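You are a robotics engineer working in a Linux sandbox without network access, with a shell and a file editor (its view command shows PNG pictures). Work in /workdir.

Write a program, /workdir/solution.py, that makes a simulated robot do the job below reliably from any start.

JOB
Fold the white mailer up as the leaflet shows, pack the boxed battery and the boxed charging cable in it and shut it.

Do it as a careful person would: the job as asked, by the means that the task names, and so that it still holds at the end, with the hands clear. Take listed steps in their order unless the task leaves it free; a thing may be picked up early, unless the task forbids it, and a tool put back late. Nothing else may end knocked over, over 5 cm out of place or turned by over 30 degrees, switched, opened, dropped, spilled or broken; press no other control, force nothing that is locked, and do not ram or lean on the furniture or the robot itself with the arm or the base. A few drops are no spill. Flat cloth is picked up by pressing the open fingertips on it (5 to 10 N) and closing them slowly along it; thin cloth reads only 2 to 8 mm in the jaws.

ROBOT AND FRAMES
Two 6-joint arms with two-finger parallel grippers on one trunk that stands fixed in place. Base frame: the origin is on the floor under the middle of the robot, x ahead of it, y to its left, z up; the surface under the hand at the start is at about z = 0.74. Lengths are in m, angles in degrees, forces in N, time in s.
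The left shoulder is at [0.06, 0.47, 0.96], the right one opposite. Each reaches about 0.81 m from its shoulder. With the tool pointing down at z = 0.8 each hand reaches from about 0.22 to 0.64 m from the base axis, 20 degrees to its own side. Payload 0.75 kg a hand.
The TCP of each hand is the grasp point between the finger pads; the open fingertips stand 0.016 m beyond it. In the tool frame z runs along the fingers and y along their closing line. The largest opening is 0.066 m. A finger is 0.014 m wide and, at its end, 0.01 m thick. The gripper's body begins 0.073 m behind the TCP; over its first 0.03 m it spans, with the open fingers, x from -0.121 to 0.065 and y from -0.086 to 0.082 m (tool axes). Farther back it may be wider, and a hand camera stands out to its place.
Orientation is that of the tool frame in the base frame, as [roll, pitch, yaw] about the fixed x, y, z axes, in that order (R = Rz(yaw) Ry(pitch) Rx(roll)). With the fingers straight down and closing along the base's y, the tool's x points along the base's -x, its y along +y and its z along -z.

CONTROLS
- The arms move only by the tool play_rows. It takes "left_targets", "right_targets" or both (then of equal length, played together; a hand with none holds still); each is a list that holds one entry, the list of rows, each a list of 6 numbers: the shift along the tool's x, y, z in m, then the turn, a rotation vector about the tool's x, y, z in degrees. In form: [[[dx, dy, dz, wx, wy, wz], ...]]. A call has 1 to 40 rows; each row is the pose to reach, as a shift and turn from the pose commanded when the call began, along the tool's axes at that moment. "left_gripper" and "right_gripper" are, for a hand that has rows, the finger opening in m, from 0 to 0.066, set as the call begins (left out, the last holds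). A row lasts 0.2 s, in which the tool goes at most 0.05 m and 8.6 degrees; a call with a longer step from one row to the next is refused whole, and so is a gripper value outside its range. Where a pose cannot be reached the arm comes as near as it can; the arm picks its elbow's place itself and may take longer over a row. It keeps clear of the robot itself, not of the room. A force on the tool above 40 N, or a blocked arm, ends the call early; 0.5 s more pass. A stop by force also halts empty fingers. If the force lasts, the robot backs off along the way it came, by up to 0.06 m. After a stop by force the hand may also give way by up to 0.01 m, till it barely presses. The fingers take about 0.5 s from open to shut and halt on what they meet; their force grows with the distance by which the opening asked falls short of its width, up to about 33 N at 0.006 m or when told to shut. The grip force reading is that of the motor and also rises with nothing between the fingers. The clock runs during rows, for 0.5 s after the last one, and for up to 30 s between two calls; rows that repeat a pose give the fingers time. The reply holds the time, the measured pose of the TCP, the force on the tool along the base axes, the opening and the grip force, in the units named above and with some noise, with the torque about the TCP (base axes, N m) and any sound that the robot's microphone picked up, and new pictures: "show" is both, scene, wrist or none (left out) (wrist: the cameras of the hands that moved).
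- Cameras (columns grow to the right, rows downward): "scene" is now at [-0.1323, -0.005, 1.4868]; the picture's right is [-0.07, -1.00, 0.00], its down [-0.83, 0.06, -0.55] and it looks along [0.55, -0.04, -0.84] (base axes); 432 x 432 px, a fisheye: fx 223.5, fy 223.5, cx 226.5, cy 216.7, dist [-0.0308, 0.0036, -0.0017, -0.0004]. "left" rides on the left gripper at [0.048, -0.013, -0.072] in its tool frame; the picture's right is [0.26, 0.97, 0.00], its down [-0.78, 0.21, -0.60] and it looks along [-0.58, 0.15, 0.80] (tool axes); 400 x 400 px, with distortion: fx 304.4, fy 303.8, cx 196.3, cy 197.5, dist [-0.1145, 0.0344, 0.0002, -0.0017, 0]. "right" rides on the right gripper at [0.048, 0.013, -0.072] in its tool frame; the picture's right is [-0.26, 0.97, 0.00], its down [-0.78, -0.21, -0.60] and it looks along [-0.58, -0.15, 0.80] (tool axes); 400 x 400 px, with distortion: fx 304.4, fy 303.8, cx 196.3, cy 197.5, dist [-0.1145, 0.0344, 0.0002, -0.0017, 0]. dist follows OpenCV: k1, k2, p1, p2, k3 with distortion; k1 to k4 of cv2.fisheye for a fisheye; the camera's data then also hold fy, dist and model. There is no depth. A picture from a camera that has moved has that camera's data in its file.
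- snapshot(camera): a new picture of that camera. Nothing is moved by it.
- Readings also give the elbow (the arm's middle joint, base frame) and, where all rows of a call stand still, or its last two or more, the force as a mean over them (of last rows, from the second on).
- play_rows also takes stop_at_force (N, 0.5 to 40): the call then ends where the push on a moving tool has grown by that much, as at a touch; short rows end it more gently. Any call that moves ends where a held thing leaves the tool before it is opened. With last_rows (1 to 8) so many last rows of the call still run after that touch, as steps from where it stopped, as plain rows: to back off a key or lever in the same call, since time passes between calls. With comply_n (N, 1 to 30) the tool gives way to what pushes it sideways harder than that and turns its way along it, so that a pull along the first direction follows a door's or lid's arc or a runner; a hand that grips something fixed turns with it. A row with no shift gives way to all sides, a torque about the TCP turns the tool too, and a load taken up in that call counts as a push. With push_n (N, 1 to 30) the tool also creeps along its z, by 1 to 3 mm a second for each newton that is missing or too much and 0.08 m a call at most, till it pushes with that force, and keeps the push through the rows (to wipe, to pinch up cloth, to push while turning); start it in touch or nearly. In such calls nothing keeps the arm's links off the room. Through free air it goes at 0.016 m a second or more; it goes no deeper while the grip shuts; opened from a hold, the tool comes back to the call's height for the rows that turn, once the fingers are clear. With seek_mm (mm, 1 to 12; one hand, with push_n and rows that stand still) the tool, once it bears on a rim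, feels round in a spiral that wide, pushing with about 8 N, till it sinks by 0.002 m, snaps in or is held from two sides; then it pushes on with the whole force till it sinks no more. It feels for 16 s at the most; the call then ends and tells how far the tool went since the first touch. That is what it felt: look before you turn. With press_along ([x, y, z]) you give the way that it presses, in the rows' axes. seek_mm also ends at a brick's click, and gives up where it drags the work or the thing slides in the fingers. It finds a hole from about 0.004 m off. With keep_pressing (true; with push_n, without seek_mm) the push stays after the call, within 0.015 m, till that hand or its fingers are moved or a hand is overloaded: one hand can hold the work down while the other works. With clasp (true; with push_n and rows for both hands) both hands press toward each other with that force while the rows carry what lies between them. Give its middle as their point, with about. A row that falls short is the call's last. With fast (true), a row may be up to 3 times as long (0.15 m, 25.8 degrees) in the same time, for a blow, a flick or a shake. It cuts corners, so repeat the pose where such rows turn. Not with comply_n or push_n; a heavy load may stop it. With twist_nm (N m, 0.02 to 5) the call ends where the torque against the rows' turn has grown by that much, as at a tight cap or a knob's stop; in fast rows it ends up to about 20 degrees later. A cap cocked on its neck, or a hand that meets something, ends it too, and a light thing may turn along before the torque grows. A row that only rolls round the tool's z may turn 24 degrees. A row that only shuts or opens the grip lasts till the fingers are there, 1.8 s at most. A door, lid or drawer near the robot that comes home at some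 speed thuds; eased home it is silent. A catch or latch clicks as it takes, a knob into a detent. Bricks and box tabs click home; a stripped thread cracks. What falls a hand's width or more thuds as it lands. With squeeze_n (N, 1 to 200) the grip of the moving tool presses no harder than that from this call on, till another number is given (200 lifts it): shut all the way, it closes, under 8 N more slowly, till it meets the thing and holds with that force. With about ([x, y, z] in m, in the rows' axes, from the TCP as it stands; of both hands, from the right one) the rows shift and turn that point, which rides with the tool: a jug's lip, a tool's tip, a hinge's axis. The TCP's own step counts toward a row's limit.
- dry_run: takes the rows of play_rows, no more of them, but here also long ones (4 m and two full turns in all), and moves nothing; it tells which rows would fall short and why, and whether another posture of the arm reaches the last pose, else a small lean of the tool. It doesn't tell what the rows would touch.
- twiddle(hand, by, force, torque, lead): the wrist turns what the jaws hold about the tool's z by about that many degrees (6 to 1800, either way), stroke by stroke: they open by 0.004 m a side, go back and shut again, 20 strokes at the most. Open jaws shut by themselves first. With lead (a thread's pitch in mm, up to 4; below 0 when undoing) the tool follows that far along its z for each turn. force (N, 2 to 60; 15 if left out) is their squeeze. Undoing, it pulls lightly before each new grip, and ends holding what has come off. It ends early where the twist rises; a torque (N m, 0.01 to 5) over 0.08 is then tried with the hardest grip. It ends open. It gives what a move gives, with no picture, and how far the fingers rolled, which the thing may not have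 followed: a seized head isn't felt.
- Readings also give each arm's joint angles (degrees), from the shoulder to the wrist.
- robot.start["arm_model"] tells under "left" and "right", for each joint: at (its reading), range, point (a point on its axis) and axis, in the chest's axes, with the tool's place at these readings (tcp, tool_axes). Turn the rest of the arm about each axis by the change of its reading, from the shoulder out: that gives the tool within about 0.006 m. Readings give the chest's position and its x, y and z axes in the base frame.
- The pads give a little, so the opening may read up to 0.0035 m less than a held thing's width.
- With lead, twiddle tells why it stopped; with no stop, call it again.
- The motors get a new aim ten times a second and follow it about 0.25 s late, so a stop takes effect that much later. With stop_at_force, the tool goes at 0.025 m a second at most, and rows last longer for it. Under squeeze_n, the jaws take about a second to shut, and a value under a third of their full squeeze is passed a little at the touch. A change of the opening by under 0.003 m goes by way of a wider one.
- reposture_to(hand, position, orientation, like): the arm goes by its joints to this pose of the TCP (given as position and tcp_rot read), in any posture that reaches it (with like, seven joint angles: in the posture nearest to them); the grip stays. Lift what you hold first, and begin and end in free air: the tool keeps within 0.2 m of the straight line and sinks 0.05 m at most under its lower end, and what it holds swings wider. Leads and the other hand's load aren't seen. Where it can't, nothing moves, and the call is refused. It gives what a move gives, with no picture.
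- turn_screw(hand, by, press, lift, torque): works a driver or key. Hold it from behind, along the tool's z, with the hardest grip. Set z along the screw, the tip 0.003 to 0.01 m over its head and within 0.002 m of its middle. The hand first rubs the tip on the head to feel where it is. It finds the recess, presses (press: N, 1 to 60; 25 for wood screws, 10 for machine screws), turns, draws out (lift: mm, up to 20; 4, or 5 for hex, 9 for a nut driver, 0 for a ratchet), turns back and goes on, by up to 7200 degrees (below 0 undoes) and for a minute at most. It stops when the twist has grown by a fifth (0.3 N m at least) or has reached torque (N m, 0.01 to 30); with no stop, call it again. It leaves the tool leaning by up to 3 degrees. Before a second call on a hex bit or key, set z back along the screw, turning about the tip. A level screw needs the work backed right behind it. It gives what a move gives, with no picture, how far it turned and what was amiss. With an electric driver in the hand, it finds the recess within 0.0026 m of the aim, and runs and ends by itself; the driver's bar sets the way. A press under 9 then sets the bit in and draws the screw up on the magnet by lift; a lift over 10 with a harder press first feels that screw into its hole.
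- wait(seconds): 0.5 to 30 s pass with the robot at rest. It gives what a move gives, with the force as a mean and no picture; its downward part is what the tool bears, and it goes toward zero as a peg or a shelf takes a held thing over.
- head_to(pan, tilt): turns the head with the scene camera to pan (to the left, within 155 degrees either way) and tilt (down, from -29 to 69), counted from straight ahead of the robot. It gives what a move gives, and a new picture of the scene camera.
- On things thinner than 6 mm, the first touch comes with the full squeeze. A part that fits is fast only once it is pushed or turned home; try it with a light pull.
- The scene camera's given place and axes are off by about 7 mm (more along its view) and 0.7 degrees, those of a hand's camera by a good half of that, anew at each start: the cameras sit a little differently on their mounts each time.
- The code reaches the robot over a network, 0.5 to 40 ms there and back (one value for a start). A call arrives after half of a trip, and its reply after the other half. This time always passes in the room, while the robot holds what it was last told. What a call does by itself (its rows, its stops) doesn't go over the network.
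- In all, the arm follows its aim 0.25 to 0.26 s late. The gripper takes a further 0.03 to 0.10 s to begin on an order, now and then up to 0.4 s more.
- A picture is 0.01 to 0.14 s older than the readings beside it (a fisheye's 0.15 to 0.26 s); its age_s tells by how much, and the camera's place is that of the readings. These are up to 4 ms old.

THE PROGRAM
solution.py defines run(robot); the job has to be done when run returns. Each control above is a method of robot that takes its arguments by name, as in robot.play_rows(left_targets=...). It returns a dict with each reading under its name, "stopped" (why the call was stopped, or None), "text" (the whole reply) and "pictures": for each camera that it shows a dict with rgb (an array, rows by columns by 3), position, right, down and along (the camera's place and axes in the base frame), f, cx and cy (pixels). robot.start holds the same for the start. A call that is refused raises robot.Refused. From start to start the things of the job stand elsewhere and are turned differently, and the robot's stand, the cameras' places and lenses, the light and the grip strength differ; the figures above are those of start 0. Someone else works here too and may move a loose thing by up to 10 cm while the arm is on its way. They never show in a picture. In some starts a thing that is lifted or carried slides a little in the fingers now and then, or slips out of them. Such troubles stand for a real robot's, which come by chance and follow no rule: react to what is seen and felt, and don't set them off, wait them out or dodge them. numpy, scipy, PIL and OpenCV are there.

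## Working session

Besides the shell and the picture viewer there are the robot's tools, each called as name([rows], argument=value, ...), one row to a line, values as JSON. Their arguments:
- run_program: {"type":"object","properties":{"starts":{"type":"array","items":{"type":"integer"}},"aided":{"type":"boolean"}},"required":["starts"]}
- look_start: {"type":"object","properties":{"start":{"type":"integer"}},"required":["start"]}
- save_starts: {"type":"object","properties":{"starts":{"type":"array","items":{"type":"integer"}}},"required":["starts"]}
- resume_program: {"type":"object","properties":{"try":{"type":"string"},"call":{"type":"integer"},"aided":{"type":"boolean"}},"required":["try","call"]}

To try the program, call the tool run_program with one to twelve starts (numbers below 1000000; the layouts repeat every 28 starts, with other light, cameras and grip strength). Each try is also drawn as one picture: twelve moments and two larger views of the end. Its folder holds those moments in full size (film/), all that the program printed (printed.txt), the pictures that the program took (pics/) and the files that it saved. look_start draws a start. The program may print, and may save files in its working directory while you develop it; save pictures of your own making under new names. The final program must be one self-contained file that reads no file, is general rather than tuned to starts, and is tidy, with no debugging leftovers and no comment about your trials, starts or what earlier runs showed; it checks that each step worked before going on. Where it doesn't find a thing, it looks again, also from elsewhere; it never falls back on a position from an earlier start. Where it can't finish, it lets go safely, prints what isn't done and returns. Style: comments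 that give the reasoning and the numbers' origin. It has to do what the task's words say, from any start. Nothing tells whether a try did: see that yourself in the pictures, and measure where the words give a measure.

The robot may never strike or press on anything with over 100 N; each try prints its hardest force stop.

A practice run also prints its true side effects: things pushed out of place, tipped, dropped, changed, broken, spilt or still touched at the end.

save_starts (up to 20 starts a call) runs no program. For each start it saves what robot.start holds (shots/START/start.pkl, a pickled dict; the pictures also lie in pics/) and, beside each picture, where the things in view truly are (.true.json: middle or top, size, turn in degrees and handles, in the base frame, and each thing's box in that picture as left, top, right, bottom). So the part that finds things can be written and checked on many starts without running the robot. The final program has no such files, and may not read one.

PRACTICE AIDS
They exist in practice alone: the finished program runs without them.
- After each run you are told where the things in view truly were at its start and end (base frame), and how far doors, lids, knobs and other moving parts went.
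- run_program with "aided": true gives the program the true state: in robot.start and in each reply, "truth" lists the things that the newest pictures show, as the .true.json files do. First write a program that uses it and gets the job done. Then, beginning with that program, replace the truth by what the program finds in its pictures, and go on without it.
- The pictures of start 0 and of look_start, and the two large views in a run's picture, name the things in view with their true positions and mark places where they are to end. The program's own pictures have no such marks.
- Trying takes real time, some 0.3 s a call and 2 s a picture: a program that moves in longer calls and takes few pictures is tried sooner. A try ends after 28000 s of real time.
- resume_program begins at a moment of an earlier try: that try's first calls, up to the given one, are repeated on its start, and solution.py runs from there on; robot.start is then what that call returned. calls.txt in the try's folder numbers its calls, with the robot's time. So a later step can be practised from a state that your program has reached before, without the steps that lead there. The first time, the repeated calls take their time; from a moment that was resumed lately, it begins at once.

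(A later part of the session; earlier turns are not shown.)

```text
truly, at the start (base frame, m): white mailer middle [0.354, -0.003, 0.741], turned -66.0 degrees; boxed battery middle [0.414, -0.304, 0.748], turned -157.0 degrees; white mailer inside top [0.357, -0.002, 0.742], turned -66.0 degrees; boxed charging cable middle [0.39, 0.247, 0.749], turned -104.0 degrees; white mailer left back ear middle [0.381, 0.132, 0.741], turned to 0.0 degrees (shut 90.0, open 0.0); white mailer left lid wing middle [0.462, 0.16, 0.741], turned to 0.0 degrees (shut 90.0, open 0.0); white mailer left wall top middle [0.292, 0.135, 0.741], turned to 0.0 degrees (shut 90.0, open 0.0); white mailer left outer wall middle [0.304, 0.106, 0.741], turned to -0.0 degrees (shut 90.0, open 0.0); white mailer left inner wall middle [0.279, 0.163, 0.741], turned to 0.0 degrees (shut 90.0, open 0.0); white mailer back wall middle [0.429, 0.031, 0.741], turned to -0.0 degrees (shut 90.0, open 0.0); white mailer lid middle [0.503, 0.064, 0.741], turned to -0.0 degrees (shut 90.0, open 0.0); white mailer left front ear middle [0.234, 0.065, 0.741], turned to -0.0 degrees (shut 90.0, open 0.0); white mailer right inner wall middle [0.429, -0.169, 0.741], turned to 0.0 degrees (shut 90.0, open 0.0); white mailer right front ear middle [0.326, -0.139, 0.741], turned to -0.0 degrees (shut 90.0, open 0.0); white mailer right wall top middle [0.416, -0.141, 0.741], turned to 0.0 degrees (shut 90.0, open 0.0); white mailer right outer wall middle [0.403, -0.113, 0.741], turned to -0.0 degrees (shut 90.0, open 0.0)
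truly, at the end (base frame, m): white mailer middle [0.342, -0.005, 0.741], turned -87.0 degrees; boxed battery middle [0.351, -0.049, 0.75], turned 105.0 degrees; white mailer inside top [0.346, -0.005, 0.742], turned -87.0 degrees; boxed charging cable middle [0.342, 0.025, 0.751], turned 93.0 degrees; replacement screen middle [0.305, -0.483, 0.754], turned -90.0 degrees; purple phone middle [0.305, -0.575, 0.757], turned -90.0 degrees; pressure plate middle [0.465, -0.483, 0.757], turned -90.0 degrees; phone board middle [0.385, -0.575, 0.746], turned -90.0 degrees; folded blue t-shirt middle [0.405, 0.596, 0.769], turned -89.0 degrees; folded blue t-shirt middle [0.411, 0.588, 0.749], turned -91.0 degrees; foam pad middle [0.465, -0.575, 0.755], turned -90.0 degrees; bed pad middle [0.305, -0.667, 0.755], turned -90.0 degrees; white mailer right wall top middle [0.348, -0.093, 0.799], turned to 89.6 degrees (shut 90.0, open 0.0); white mailer left wall top middle [0.337, 0.084, 0.799], turned to 90.0 degrees (shut 90.0, open 0.0); end stop middle [0.43, -0.669, 0.76], turned -90.0 degrees; white mailer left outer wall middle [0.337, 0.086, 0.77], turned to 89.5 degrees (shut 90.0, open 0.0)
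truly, parts that move: white mailer left back ear turns from 90 (shut) to 0 (open) degrees: 0 at the start, -72.7 to 145.9 on the way, 89.4 at the end; white mailer left lid wing turns from 90 (shut) to 0 (open) degrees: 0 at the start, 0 to 158.4 on the way, 92.5 at the end; white mailer left wall top turns from 90 (shut) to 0 (open) degrees: 0 at the start, -0.1 to 102.8 on the way, 90 at the end; white mailer left outer wall turns from 90 (shut) to 0 (open) degrees: -0 at the start, -0 to 90.5 on the way, 89.5 at the end; white mailer left inner wall turns from 90 (shut) to 0 (open) degrees: 0 at the start, 0 to 108.1 on the way, 89.3 at the end; white mailer back wall turns from 90 (shut) to 0 (open) degrees: -0 at the start, -0.1 to 101.4 on the way, 85.9 at the end; white mailer lid turns from 90 (shut) to 0 (open) degrees: -0 at the start, -1.5 to 94.3 on the way, 94.3 at the end; white mailer left front ear turns from 90 (shut) to 0 (open) degrees: -0 at the start, -23.1 to 149.6 on the way, 89.5 at the end
The mailer is folded, packed and shut.

start 663336: the program ran to its end; ended at 1004 s after 411 calls; force stops 0; side effects: none; picture: runs/085_start663336/film.png
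truly, at the start (base frame, m): white mailer middle [0.311, -0.053, 0.741], turned -81.0 degrees; boxed battery middle [0.417, -0.309, 0.748], turned -11.0 degrees; white mailer inside top [0.315, -0.053, 0.742], turned -81.0 degrees; boxed charging cable middle [0.273, 0.239, 0.749], turned 72.0 degrees; white mailer left back ear middle [0.373, 0.07, 0.741], turned to 0.0 degrees (shut 90.0, open 0.0); white mailer left wall top middle [0.287, 0.096, 0.741], turned to 0.0 degrees (shut 90.0, open 0.0); white mailer left outer wall middle [0.292, 0.065, 0.741], turned to -0.0 degrees (shut 90.0, open 0.0); white mailer left inner wall middle [0.282, 0.126, 0.741], turned to 0.0 degrees (shut 90.0, open 0.0); white mailer right outer wall middle [0.33, -0.172, 0.741], turned to -0.0 degrees (shut 90.0, open 0.0); white mailer right wall top middle [0.335, -0.203, 0.741], turned to 0.0 degrees (shut 90.0, open 0.0); white mailer right front ear middle [0.249, -0.177, 0.741], turned to -0.0 degrees (shut 90.0, open 0.0); white mailer left lid wing middle [0.458, 0.075, 0.741], turned to 0.0 degrees (shut 90.0, open 0.0); white mailer right inner wall middle [0.34, -0.233, 0.741], turned to 0.0 degrees (shut 90.0, open 0.0); white mailer right back ear middle [0.409, -0.151, 0.741], turned to 0.0 degrees (shut 90.0, open 0.0); white mailer back wall middle [0.393, -0.04, 0.741], turned to -0.0 degrees (shut 90.0, open 0.0); white mailer front wall middle [0.23, -0.066, 0.741], turned to 0.0 degrees (shut 90.0, open 0.0)
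truly, at the end (base frame, m): white mailer middle [0.324, -0.012, 0.741], turned -84.0 degrees; boxed battery middle [0.332, -0.06, 0.75], turned 96.0 degrees; white mailer inside top [0.328, -0.012, 0.742], turned -84.0 degrees; boxed charging cable middle [0.321, 0.018, 0.751], turned -83.0 degrees; replacement screen middle [0.305, -0.533, 0.754], turned -90.0 degrees; folded blue t-shirt middle [0.405, 0.546, 0.769], turned -89.0 degrees; folded blue t-shirt middle [0.411, 0.538, 0.749], turned -91.0 degrees; pressure plate middle [0.465, -0.533, 0.757], turned -90.0 degrees; purple phone middle [0.305, -0.625, 0.757], turned -90.0 degrees; phone board middle [0.385, -0.625, 0.746], turned -90.0 degrees; white mailer right wall top middle [0.334, -0.1, 0.799], turned to 88.4 degrees (shut 90.0, open 0.0); foam pad middle [0.465, -0.625, 0.755], turned -90.0 degrees; white mailer right front ear middle [0.304, -0.104, 0.769], turned to 89.5 degrees (shut 90.0, open 0.0); white mailer left wall top middle [0.314, 0.076, 0.799], turned to 89.7 degrees (shut 90.0, open 0.0); white mailer right inner wall middle [0.334, -0.097, 0.771], turned to 90.9 degrees (shut 90.0, open 0.0); white mailer right lid wing middle [0.338, -0.092, 0.776], turned to 93.3 degrees (shut 90.0, open 0.0)
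truly, parts that move: white mailer left back ear turns from 90 (shut) to 0 (open) degrees: 0 at the start, -72.3 to 144.5 on the way, 89.4 at the end; white mailer left wall top turns from 90 (shut) to 0 (open) degrees: 0 at the start, -0.3 to 101.9 on the way, 89.7 at the end; white mailer left outer wall turns from 90 (shut) to 0 (open) degrees: -0 at the start, -0.1 to 90.5 on the way, 89.5 at the end; white mailer left inner wall turns from 90 (shut) to 0 (open) degrees: 0 at the start, 0 to 108.1 on the way, 89.6 at the end; white mailer right outer wall turns from 90 (shut) to 0 (open) degrees: -0 at the start, -3.5 to 90.5 on the way, 89.5 at the end; white mailer right wall top turns from 90 (shut) to 0 (open) degrees: 0 at the start, -0.5 to 102.7 on the way, 88.4 at the end; white mailer right front ear turns from 90 (shut) to 0 (open) degrees: -0 at the start, -23.8 to 150 on the way, 89.5 at the end; white mailer left lid wing turns from 90 (shut) to 0 (open) degrees: 0 at the start, 0 to 158.1 on the way, 92.5 at the end
The mailer is folded, packed and shut.

start 761928: the program ran to its end; ended at 976 s after 391 calls; force stops 0; side effects: none; picture: runs/085_start761928/film.png
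truly, at the start (base frame, m): white mailer middle [0.279, 0.107, 0.741], turned -86.0 degrees; boxed battery middle [0.389, -0.186, 0.748], turned -171.0 degrees; white mailer inside top [0.283, 0.107, 0.742], turned -86.0 degrees; boxed charging cable middle [0.365, 0.415, 0.749], turned -111.0 degrees; white mailer right wall top middle [0.288, -0.044, 0.741], turned to 0.0 degrees (shut 90.0, open 0.0); white mailer right inner wall middle [0.29, -0.075, 0.741], turned to 0.0 degrees (shut 90.0, open 0.0); white mailer right outer wall middle [0.286, -0.013, 0.741], turned to -0.0 degrees (shut 90.0, open 0.0); white mailer left back ear middle [0.353, 0.224, 0.741], turned to 0.0 degrees (shut 90.0, open 0.0); white mailer left inner wall middle [0.268, 0.289, 0.741], turned to 0.0 degrees (shut 90.0, open 0.0); white mailer left wall top middle [0.269, 0.258, 0.741], turned to 0.0 degrees (shut 90.0, open 0.0); white mailer right front ear middle [0.205, -0.009, 0.741], turned to -0.0 degrees (shut 90.0, open 0.0); white mailer left outer wall middle [0.271, 0.227, 0.741], turned to -0.0 degrees (shut 90.0, open 0.0); white mailer right back ear middle [0.367, 0.001, 0.741], turned to 0.0 degrees (shut 90.0, open 0.0); white mailer left lid wing middle [0.437, 0.221, 0.741], turned to 0.0 degrees (shut 90.0, open 0.0); white mailer back wall middle [0.361, 0.112, 0.741], turned to -0.0 degrees (shut 90.0, open 0.0); white mailer front wall middle [0.197, 0.102, 0.741], turned to -0.0 degrees (shut 90.0, open 0.0)
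truly, at the end (base frame, m): white mailer middle [0.331, 0.006, 0.741], turned -88.0 degrees; boxed battery middle [0.334, -0.04, 0.75], turned 97.0 degrees; white mailer inside top [0.335, 0.007, 0.742], turned -88.0 degrees; boxed charging cable middle [0.33, 0.036, 0.751], turned 93.0 degrees; replacement screen middle [0.305, -0.383, 0.754], turned -90.0 degrees; purple phone middle [0.305, -0.475, 0.757], turned -90.0 degrees; phone board middle [0.385, -0.475, 0.746], turned -90.0 degrees; bed pad middle [0.305, -0.567, 0.755], turned -90.0 degrees; pressure plate middle [0.465, -0.383, 0.757], turned -90.0 degrees; foam pad middle [0.465, -0.475, 0.755], turned -90.0 degrees; end stop middle [0.43, -0.569, 0.76], turned -90.0 degrees; end stop middle [0.498, -0.569, 0.76], turned -90.0 degrees; white mailer left wall top middle [0.328, 0.095, 0.799], turned to 89.0 degrees (shut 90.0, open 0.0); white mailer left outer wall middle [0.328, 0.097, 0.77], turned to 89.5 degrees (shut 90.0, open 0.0); white mailer right wall top middle [0.335, -0.082, 0.799], turned to 90.3 degrees (shut 90.0, open 0.0); white mailer left lid wing middle [0.332, 0.088, 0.777], turned to 93.7 degrees (shut 90.0, open 0.0)
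truly, parts that move: white mailer right wall top turns from 90 (shut) to 0 (open) degrees: 0 at the start, -0.8 to 102.8 on the way, 90.3 at the end; white mailer right inner wall turns from 90 (shut) to 0 (open) degrees: 0 at the start, 0 to 108.5 on the way, 89 at the end; white mailer right outer wall turns from 90 (shut) to 0 (open) degrees: -0 at the start, -3.7 to 90.5 on the way, 89.5 at the end; white mailer left back ear turns from 90 (shut) to 0 (open) degrees: 0 at the start, -72.6 to 146.3 on the way, 89.4 at the end; white mailer left inner wall turns from 90 (shut) to 0 (open) degrees: 0 at the start, 0 to 109.2 on the way, 90.3 at the end; white mailer left wall top turns from 90 (shut) to 0 (open) degrees: 0 at the start, 0 to 102.9 on the way, 89 at the end; white mailer right front ear turns from 90 (shut) to 0 (open) degrees: -0 at the start, -21.5 to 149.9 on the way, 89.5 at the end; white mailer left outer wall turns from 90 (shut) to 0 (open) degrees: -0 at the start, -0.1 to 90.5 on the way, 89.5 at the end
The mailer is folded, packed and shut.

start 305110: the program ran to its end; ended at 976 s after 389 calls; force stops 0; side effects: none; picture: runs/085_start305110/film.png
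truly, at the start (base frame, m): white mailer middle [0.297, -0.061, 0.741], turned -84.0 degrees; boxed battery middle [0.261, -0.338, 0.748], turned 106.0 degrees; white mailer inside top [0.301, -0.061, 0.742], turned -84.0 degrees; boxed charging cable middle [0.392, 0.222, 0.749], turned 42.0 degrees; white mailer right back ear middle [0.39, -0.164, 0.741], turned to 0.0 degrees (shut 90.0, open 0.0); white mailer right lid wing middle [0.473, -0.147, 0.741], turned to 0.0 degrees (shut 90.0, open 0.0); white mailer right inner wall middle [0.317, -0.242, 0.741], turned to 0.0 degrees (shut 90.0, open 0.0); white mailer right outer wall middle [0.31, -0.18, 0.741], turned to -0.0 degrees (shut 90.0, open 0.0); white mailer left outer wall middle [0.284, 0.058, 0.741], turned to -0.0 degrees (shut 90.0, open 0.0); white mailer left wall top middle [0.281, 0.089, 0.741], turned to 0.0 degrees (shut 90.0, open 0.0); white mailer left inner wall middle [0.278, 0.12, 0.741], turned to 0.0 degrees (shut 90.0, open 0.0); white mailer left front ear middle [0.205, 0.041, 0.741], turned to -0.0 degrees (shut 90.0, open 0.0); white mailer left back ear middle [0.366, 0.059, 0.741], turned to 0.0 degrees (shut 90.0, open 0.0); white mailer back wall middle [0.379, -0.052, 0.741], turned to -0.0 degrees (shut 90.0, open 0.0); white mailer lid middle [0.46, -0.044, 0.741], turned to -0.0 degrees (shut 90.0, open 0.0); white mailer right front ear middle [0.229, -0.181, 0.741], turned to -0.0 degrees (shut 90.0, open 0.0)
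truly, at the end (base frame, m): white mailer middle [0.334, -0.008, 0.741], turned -84.0 degrees; boxed battery middle [0.342, -0.053, 0.75], turned -84.0 degrees; white mailer inside top [0.338, -0.008, 0.742], turned -84.0 degrees; boxed charging cable middle [0.333, 0.021, 0.751], turned -84.0 degrees; replacement screen middle [0.305, -0.533, 0.754], turned -90.0 degrees; folded blue t-shirt middle [0.405, 0.546, 0.769], turned -89.0 degrees; folded blue t-shirt middle [0.411, 0.538, 0.749], turned -91.0 degrees; pressure plate middle [0.465, -0.533, 0.757], turned -90.0 degrees; purple phone middle [0.305, -0.625, 0.757], turned -90.0 degrees; phone board middle [0.385, -0.625, 0.746], turned -90.0 degrees; white mailer right wall top middle [0.343, -0.097, 0.799], turned to 89.5 degrees (shut 90.0, open 0.0); foam pad middle [0.465, -0.625, 0.755], turned -90.0 degrees; white mailer right inner wall middle [0.343, -0.094, 0.771], turned to 89.8 degrees (shut 90.0, open 0.0); white mailer right lid wing middle [0.346, -0.088, 0.777], turned to 95.9 degrees (shut 90.0, open 0.0); white mailer left wall top middle [0.325, 0.08, 0.799], turned to 89.7 degrees (shut 90.0, open 0.0); white mailer right back ear middle [0.375, -0.093, 0.77], turned to 89.4 degrees (shut 90.0, open 0.0)
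truly, parts that move: white mailer right back ear turns from 90 (shut) to 0 (open) degrees: 0 at the start, -21.4 to 149 on the way, 89.4 at the end; white mailer right lid wing turns from 90 (shut) to 0 (open) degrees: 0 at the start, 0 to 163.8 on the way, 95.9 at the end; white mailer right inner wall turns from 90 (shut) to 0 (open) degrees: 0 at the start, 0 to 108.2 on the way, 89.8 at the end; white mailer right outer wall turns from 90 (shut) to 0 (open) degrees: -0 at the start, -3.4 to 90.5 on the way, 89.5 at the end; white mailer left outer wall turns from 90 (shut) to 0 (open) degrees: -0 at the start, -0 to 90.5 on the way, 89.5 at the end; white mailer left wall top turns from 90 (shut) to 0 (open) degrees: 0 at the start, -0.3 to 102.9 on the way, 89.7 at the end; white mailer left inner wall turns from 90 (shut) to 0 (open) degrees: 0 at the start, 0 to 108.1 on the way, 89.6 at the end; white mailer left front ear turns from 90 (shut) to 0 (open) degrees: -0 at the start, -22.6 to 147.7 on the way, 89.5 at the end
The mailer is folded, packed and shut.
```

```bash
cd /workdir; cat runs/085_start531427/printed.txt; ls runs/085_start531427/pics | head -80; wc -l m/*.py; head -c 6000 runs/085_start531427/calls.txt
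```

```text
Trying to raise the front wall: the front wall would not come up.
Trying to raise the front wall: the front wall would not come up.
Trying to raise the front wall: the front wall would not come up.
Not done: raise the front wall, raise the back wall, lock the left side, lock the right side, pack the battery, pack the cable, fold the right wing, fold the left wing, bend the tuck flap, shut the lid, take the hands away.
000_left.json
000_left.png
000_right.json
000_right.png
000_scene.json
000_scene.png
003_scene.json
003_scene.png
004_scene.json
004_scene.png
005_left.json
005_left.png
007_left.json
007_left.png
009_left.json
009_left.png
011_left.json
011_left.png
012_left.json
012_left.png
014_left.json
014_left.png
016_left.json
016_left.png
019_right.json
019_right.png
021_right.json
021_right.png
023_right.json
023_right.png
024_right.json
024_right.png
026_right.json
026_right.png
027_right.json
027_right.png
031_scene.json
031_scene.png
032_scene.json
032_scene.png
035_scene.json
035_scene.png
036_scene.json
036_scene.png
037_scene.json
037_scene.png
038_scene.json
038_scene.png
040_left.json
040_left.png
042_left.json
042_left.png
059_scene.json
059_scene.png
065_scene.json
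065_scene.png
074_scene.json
074_scene.png
075_scene.json
075_scene.png
076_scene.json
076_scene.png
080_scene.json
080_scene.png
088_scene.json
088_scene.png
089_scene.json
089_scene.png
090_scene.json
090_scene.png
091_scene.json
091_scene.png
092_scene.json
092_scene.png
095_left.json
095_left.png
102_left.json
102_left.png
121_left.json
121_left.png
   112 m/dev.py
   423 m/eye.py
   551 m/fold.py
   279 m/geo.py
   168 m/job.py
    61 m/main.py
   269 m/pack.py
   217 m/rig.py
  2080 total
1 1.9 s reposture_to
2 3.2 s reposture_to
3 4.3 s head_to
4 4.3 s snapshot
5 12.6 s play_rows
6 16.2 s play_rows
7 16.9 s reposture_to
8 17.9 s play_rows
9 22.1 s play_rows
10 26.0 s play_rows
11 31.9 s play_rows
12 35.9 s play_rows
13 40.9 s play_rows
14 49.6 s play_rows
15 55.0 s play_rows
16 58.1 s play_rows
17 64.2 s play_rows
18 67.3 s play_rows
19 70.7 s play_rows
20 75.8 s play_rows
21 81.5 s snapshot
22 82.1 s snapshot
23 83.3 s play_rows
24 84.4 s play_rows
25 84.4 s snapshot
26 85.2 s snapshot
27 85.9 s snapshot
28 86.0 s snapshot
29 89.0 s play_rows
30 89.0 s snapshot
31 90.8 s play_rows
32 90.8 s snapshot
33 92.4 s play_rows
34 94.5 s play_rows
35 95.4 s play_rows
36 96.4 s play_rows
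37 98.1 s play_rows
38 99.6 s play_rows
39 101.8 s play_rows
40 103.4 s play_rows
41 105.1 s play_rows
42 106.4 s play_rows
43 108.0 s play_rows
44 110.4 s play_rows
45 110.4 s snapshot
46 112.5 s play_rows
47 116.3 s play_rows
48 117.6 s play_rows
49 121.7 s play_rows
50 121.7 s snapshot
51 124.0 s play_rows
52 125.1 s play_rows
53 128.9 s play_rows
54 130.4 s play_rows
55 134.3 s play_rows
56 138.1 s play_rows
57 138.1 s snapshot
58 138.7 s snapshot
59 139.5 s snapshot
60 144.1 s play_rows
61 147.9 s play_rows
62 147.9 s snapshot
63 150.2 s play_rows
64 151.3 s play_rows
65 153.1 s play_rows
66 154.6 s play_rows
67 158.5 s play_rows
68 162.3 s play_rows
69 162.3 s snapshot
70 162.9 s snapshot
71 163.6 s snapshot
72 164.3 s snapshot
73 165.0 s snapshot
74 168.7 s play_rows
75 170.0 s play_rows
76 170.0 s snapshot
77 175.2 s play_rows
78 176.4 s play_rows
79 177.9 s play_rows
80 179.2 s play_rows
81 180.4 s play_rows
82 180.4 s snapshot
83 181.9 s play_rows
84 188.8 s play_rows
85 190.3 s play_rows
86 192.5 s play_rows
87 195.2 s play_rows
88 198.8 s play_rows
89 203.7 s play_rows
90 208.3 s play_rows
91 214.8 s wait
92 217.9 s play_rows
93 219.3 s play_rows
94 220.8 s play_rows
95 226.9 s play_rows
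96 228.2 s play_rows
97 228.2 s snapshot
98 229.8 s play_rows
99 236.6 s play_rows
100 238.1 s play_rows
101 240.2 s play_rows
102 243.0 s play_rows
103 246.5 s play_rows
104 251.3 s play_rows
105 255.8 s play_rows
106 262.4 s wait
107 265.5 s play_rows
108 266.8 s play_rows
109 268.4 s play_rows
110 274.5 s play_rows
111 275.8 s play_rows
112 275.8 s snapshot
113 277.4 s play_rows
114 284.2 s play_rows
115 285.7 s play_rows
116 287.9 s play_rows
117 290.6 s play_rows
118 294.1 s play_rows
119 299.0 s play_rows
120 303.5 s play_rows
121 310.1 s wait
122 313.2 s play_rows
123 314.6 s play_rows
124 316.1 s play_rows
125 322.2 s play_rows
126 323.5 s play_rows
127 323.5 s snapshot
128 325.1 s play_rows
129 331.9 s play_rows
130 333.4 s play_rows
131 335.6 s play_rows
132 338.3 s play_rows
133 341.9 s play_rows
134 346.7 s play_rows
135 351.2 s play_rows
136 357.8 s wait
137 360.9 s play_rows
138 362.2 s play_rows
139 363.8 s play_rows
140 364.5 s reposture_to
141 366.4 s play_rows
142 367.2 s reposture_to
143 369.2 s play_rows
144 373.1 s play_rows
145 378.1 s play_rows
146 378.2 s snapshot
147 378.9 s snapshot
148 382.9 s play_rows
149 384.2 s play_rows
150 384.3 s snapshot
151 389.7 s play_rows
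152 391.2 s play_rows
153 392.6 s play_rows
154 393.7 s play_rows
155 393.7 s snapshot
156 395.4 s play_rows
157 402.6 s play_rows
158 404.1 s play_rows
159 406.3 s play_rows
160 409.0 s play_rows
161 412.6 s play_rows
162 417.3 s play_rows
163 421.8 s play_rows
164 428.4 s wait
165 431.5 s play_rows
166 432.8 s play_rows
167 434.4 s play_rows
168 440.6 s play_rows
169 441.9 s play_rows
170 441.9 s snapshot
171 443.5 s play_rows
172 450.6 s play_rows
173 452.2 s play_rows
174 454.3 s play_rows
175 457.1 s play_rows
176 460.6 s play_rows
177 465.4 s play_rows
178 469.9 s play_rows
179 476.4 s wait
180 479.6 s play_rows
181 480.9 s play_rows
182 482.4 s play_rows
183 488.7 s play_rows
184 490.0 s play_rows
185 490.0 s snapshot
186 491.7 s play_rows
187 498.8 s play_rows
188 500.3 s play_rows
189 502.5 s play_rows
190 505.2 s play_rows
191 508.8 s play_rows
192 513.5 s play_rows
193 518.1 s play_rows
194 524.6 s wait
195 527.7 s play_rows
196 529.0 s play_rows
197 530.6 s play_rows
198 536.7 s play_rows
199 538.0 s play_rows
200 538.1 s snapshot
201 539.7 s play_rows
202 546.7 s play_rows
203 548.3 s play_rows
204 550.4 s play_rows
205 553.1 s play_rows
206 556.7 s play_rows
207 561.4 s play_rows
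208 566.0 s play_rows
209 572.5 s wait
210 575.6 s play_rows
211 577.0 s play_rows
212 578.5 s play_rows
213 579.3 s reposture_to
214 581.3 s play_rows
215 582.1 s reposture_to
216 584.0 s play_rows
217 587.9 s play_rows
218 593.0 s play_rows
219 593.0 s snapshot
220 593.8 s snapshot
221 597.7 s play_rows
222 599.0 s play_rows
223 599.1 s snapshot
224 604.3 s play_rows
225 605.9 s play_rows
226 607.2 s play_rows
227 608.4 s play_rows
228 608.4 s snapshot
229 610.0 s play_rows
230 616.9 s play_rows
231 618.5 s play_rows
232 620.6 s play_rows
233 623.3 s play_rows
234 626.9 s play_rows
235 631.6 s play_rows
236 636.2 s play_rows
237 642.7 s wait
238 645.9 s play_rows
239 647.2 s play_rows
240 648.7 s play_rows
241 654.8 s play_rows
242 656.1 s play_rows
243 656.2 s snapshot
244 658.1 s play_rows
245 665.0 s play_rows
246 666.5 s play_rows
247 668.6 s play_rows
248 671.4 s play_rows
249 674.9 s play_rows
250 679.7 s play_rows
251 684.2 s play_rows
252 690.8 s wait
253 693.9 s play_rows
254 695.2 s play_rows
255 696.8 s play_rows
256 702.9 s play_rows
257 704.2 s play_rows
258 704.2 s snapshot
259 705.8 s play_rows
260 712.6 s play_rows
261 714.2 s play_rows
262 716.3 s play_rows
263 719.1 s play_rows
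264 722.6 s play_rows
265 727.3 s play_rows
266 731.9 s play_rows
267 738.4 s wait
268 741.6 s play_rows
269 742.9 s play_rows
270 744.4 s play_rows
271 750.6 s play_rows
272 751.9 s play_rows
273 751.9 s snapshot
274 753.8 s play_rows
275 760.9 s play_rows
276 762.4 s play_rows
277 764.5 s play_rows
278 767.3 s play_rows
279 770.8 s play_rows
280 775.5 s play_rows
281 780.1 s play_rows
282 786.6 s wait
283 789.8 s play_rows
284 
```

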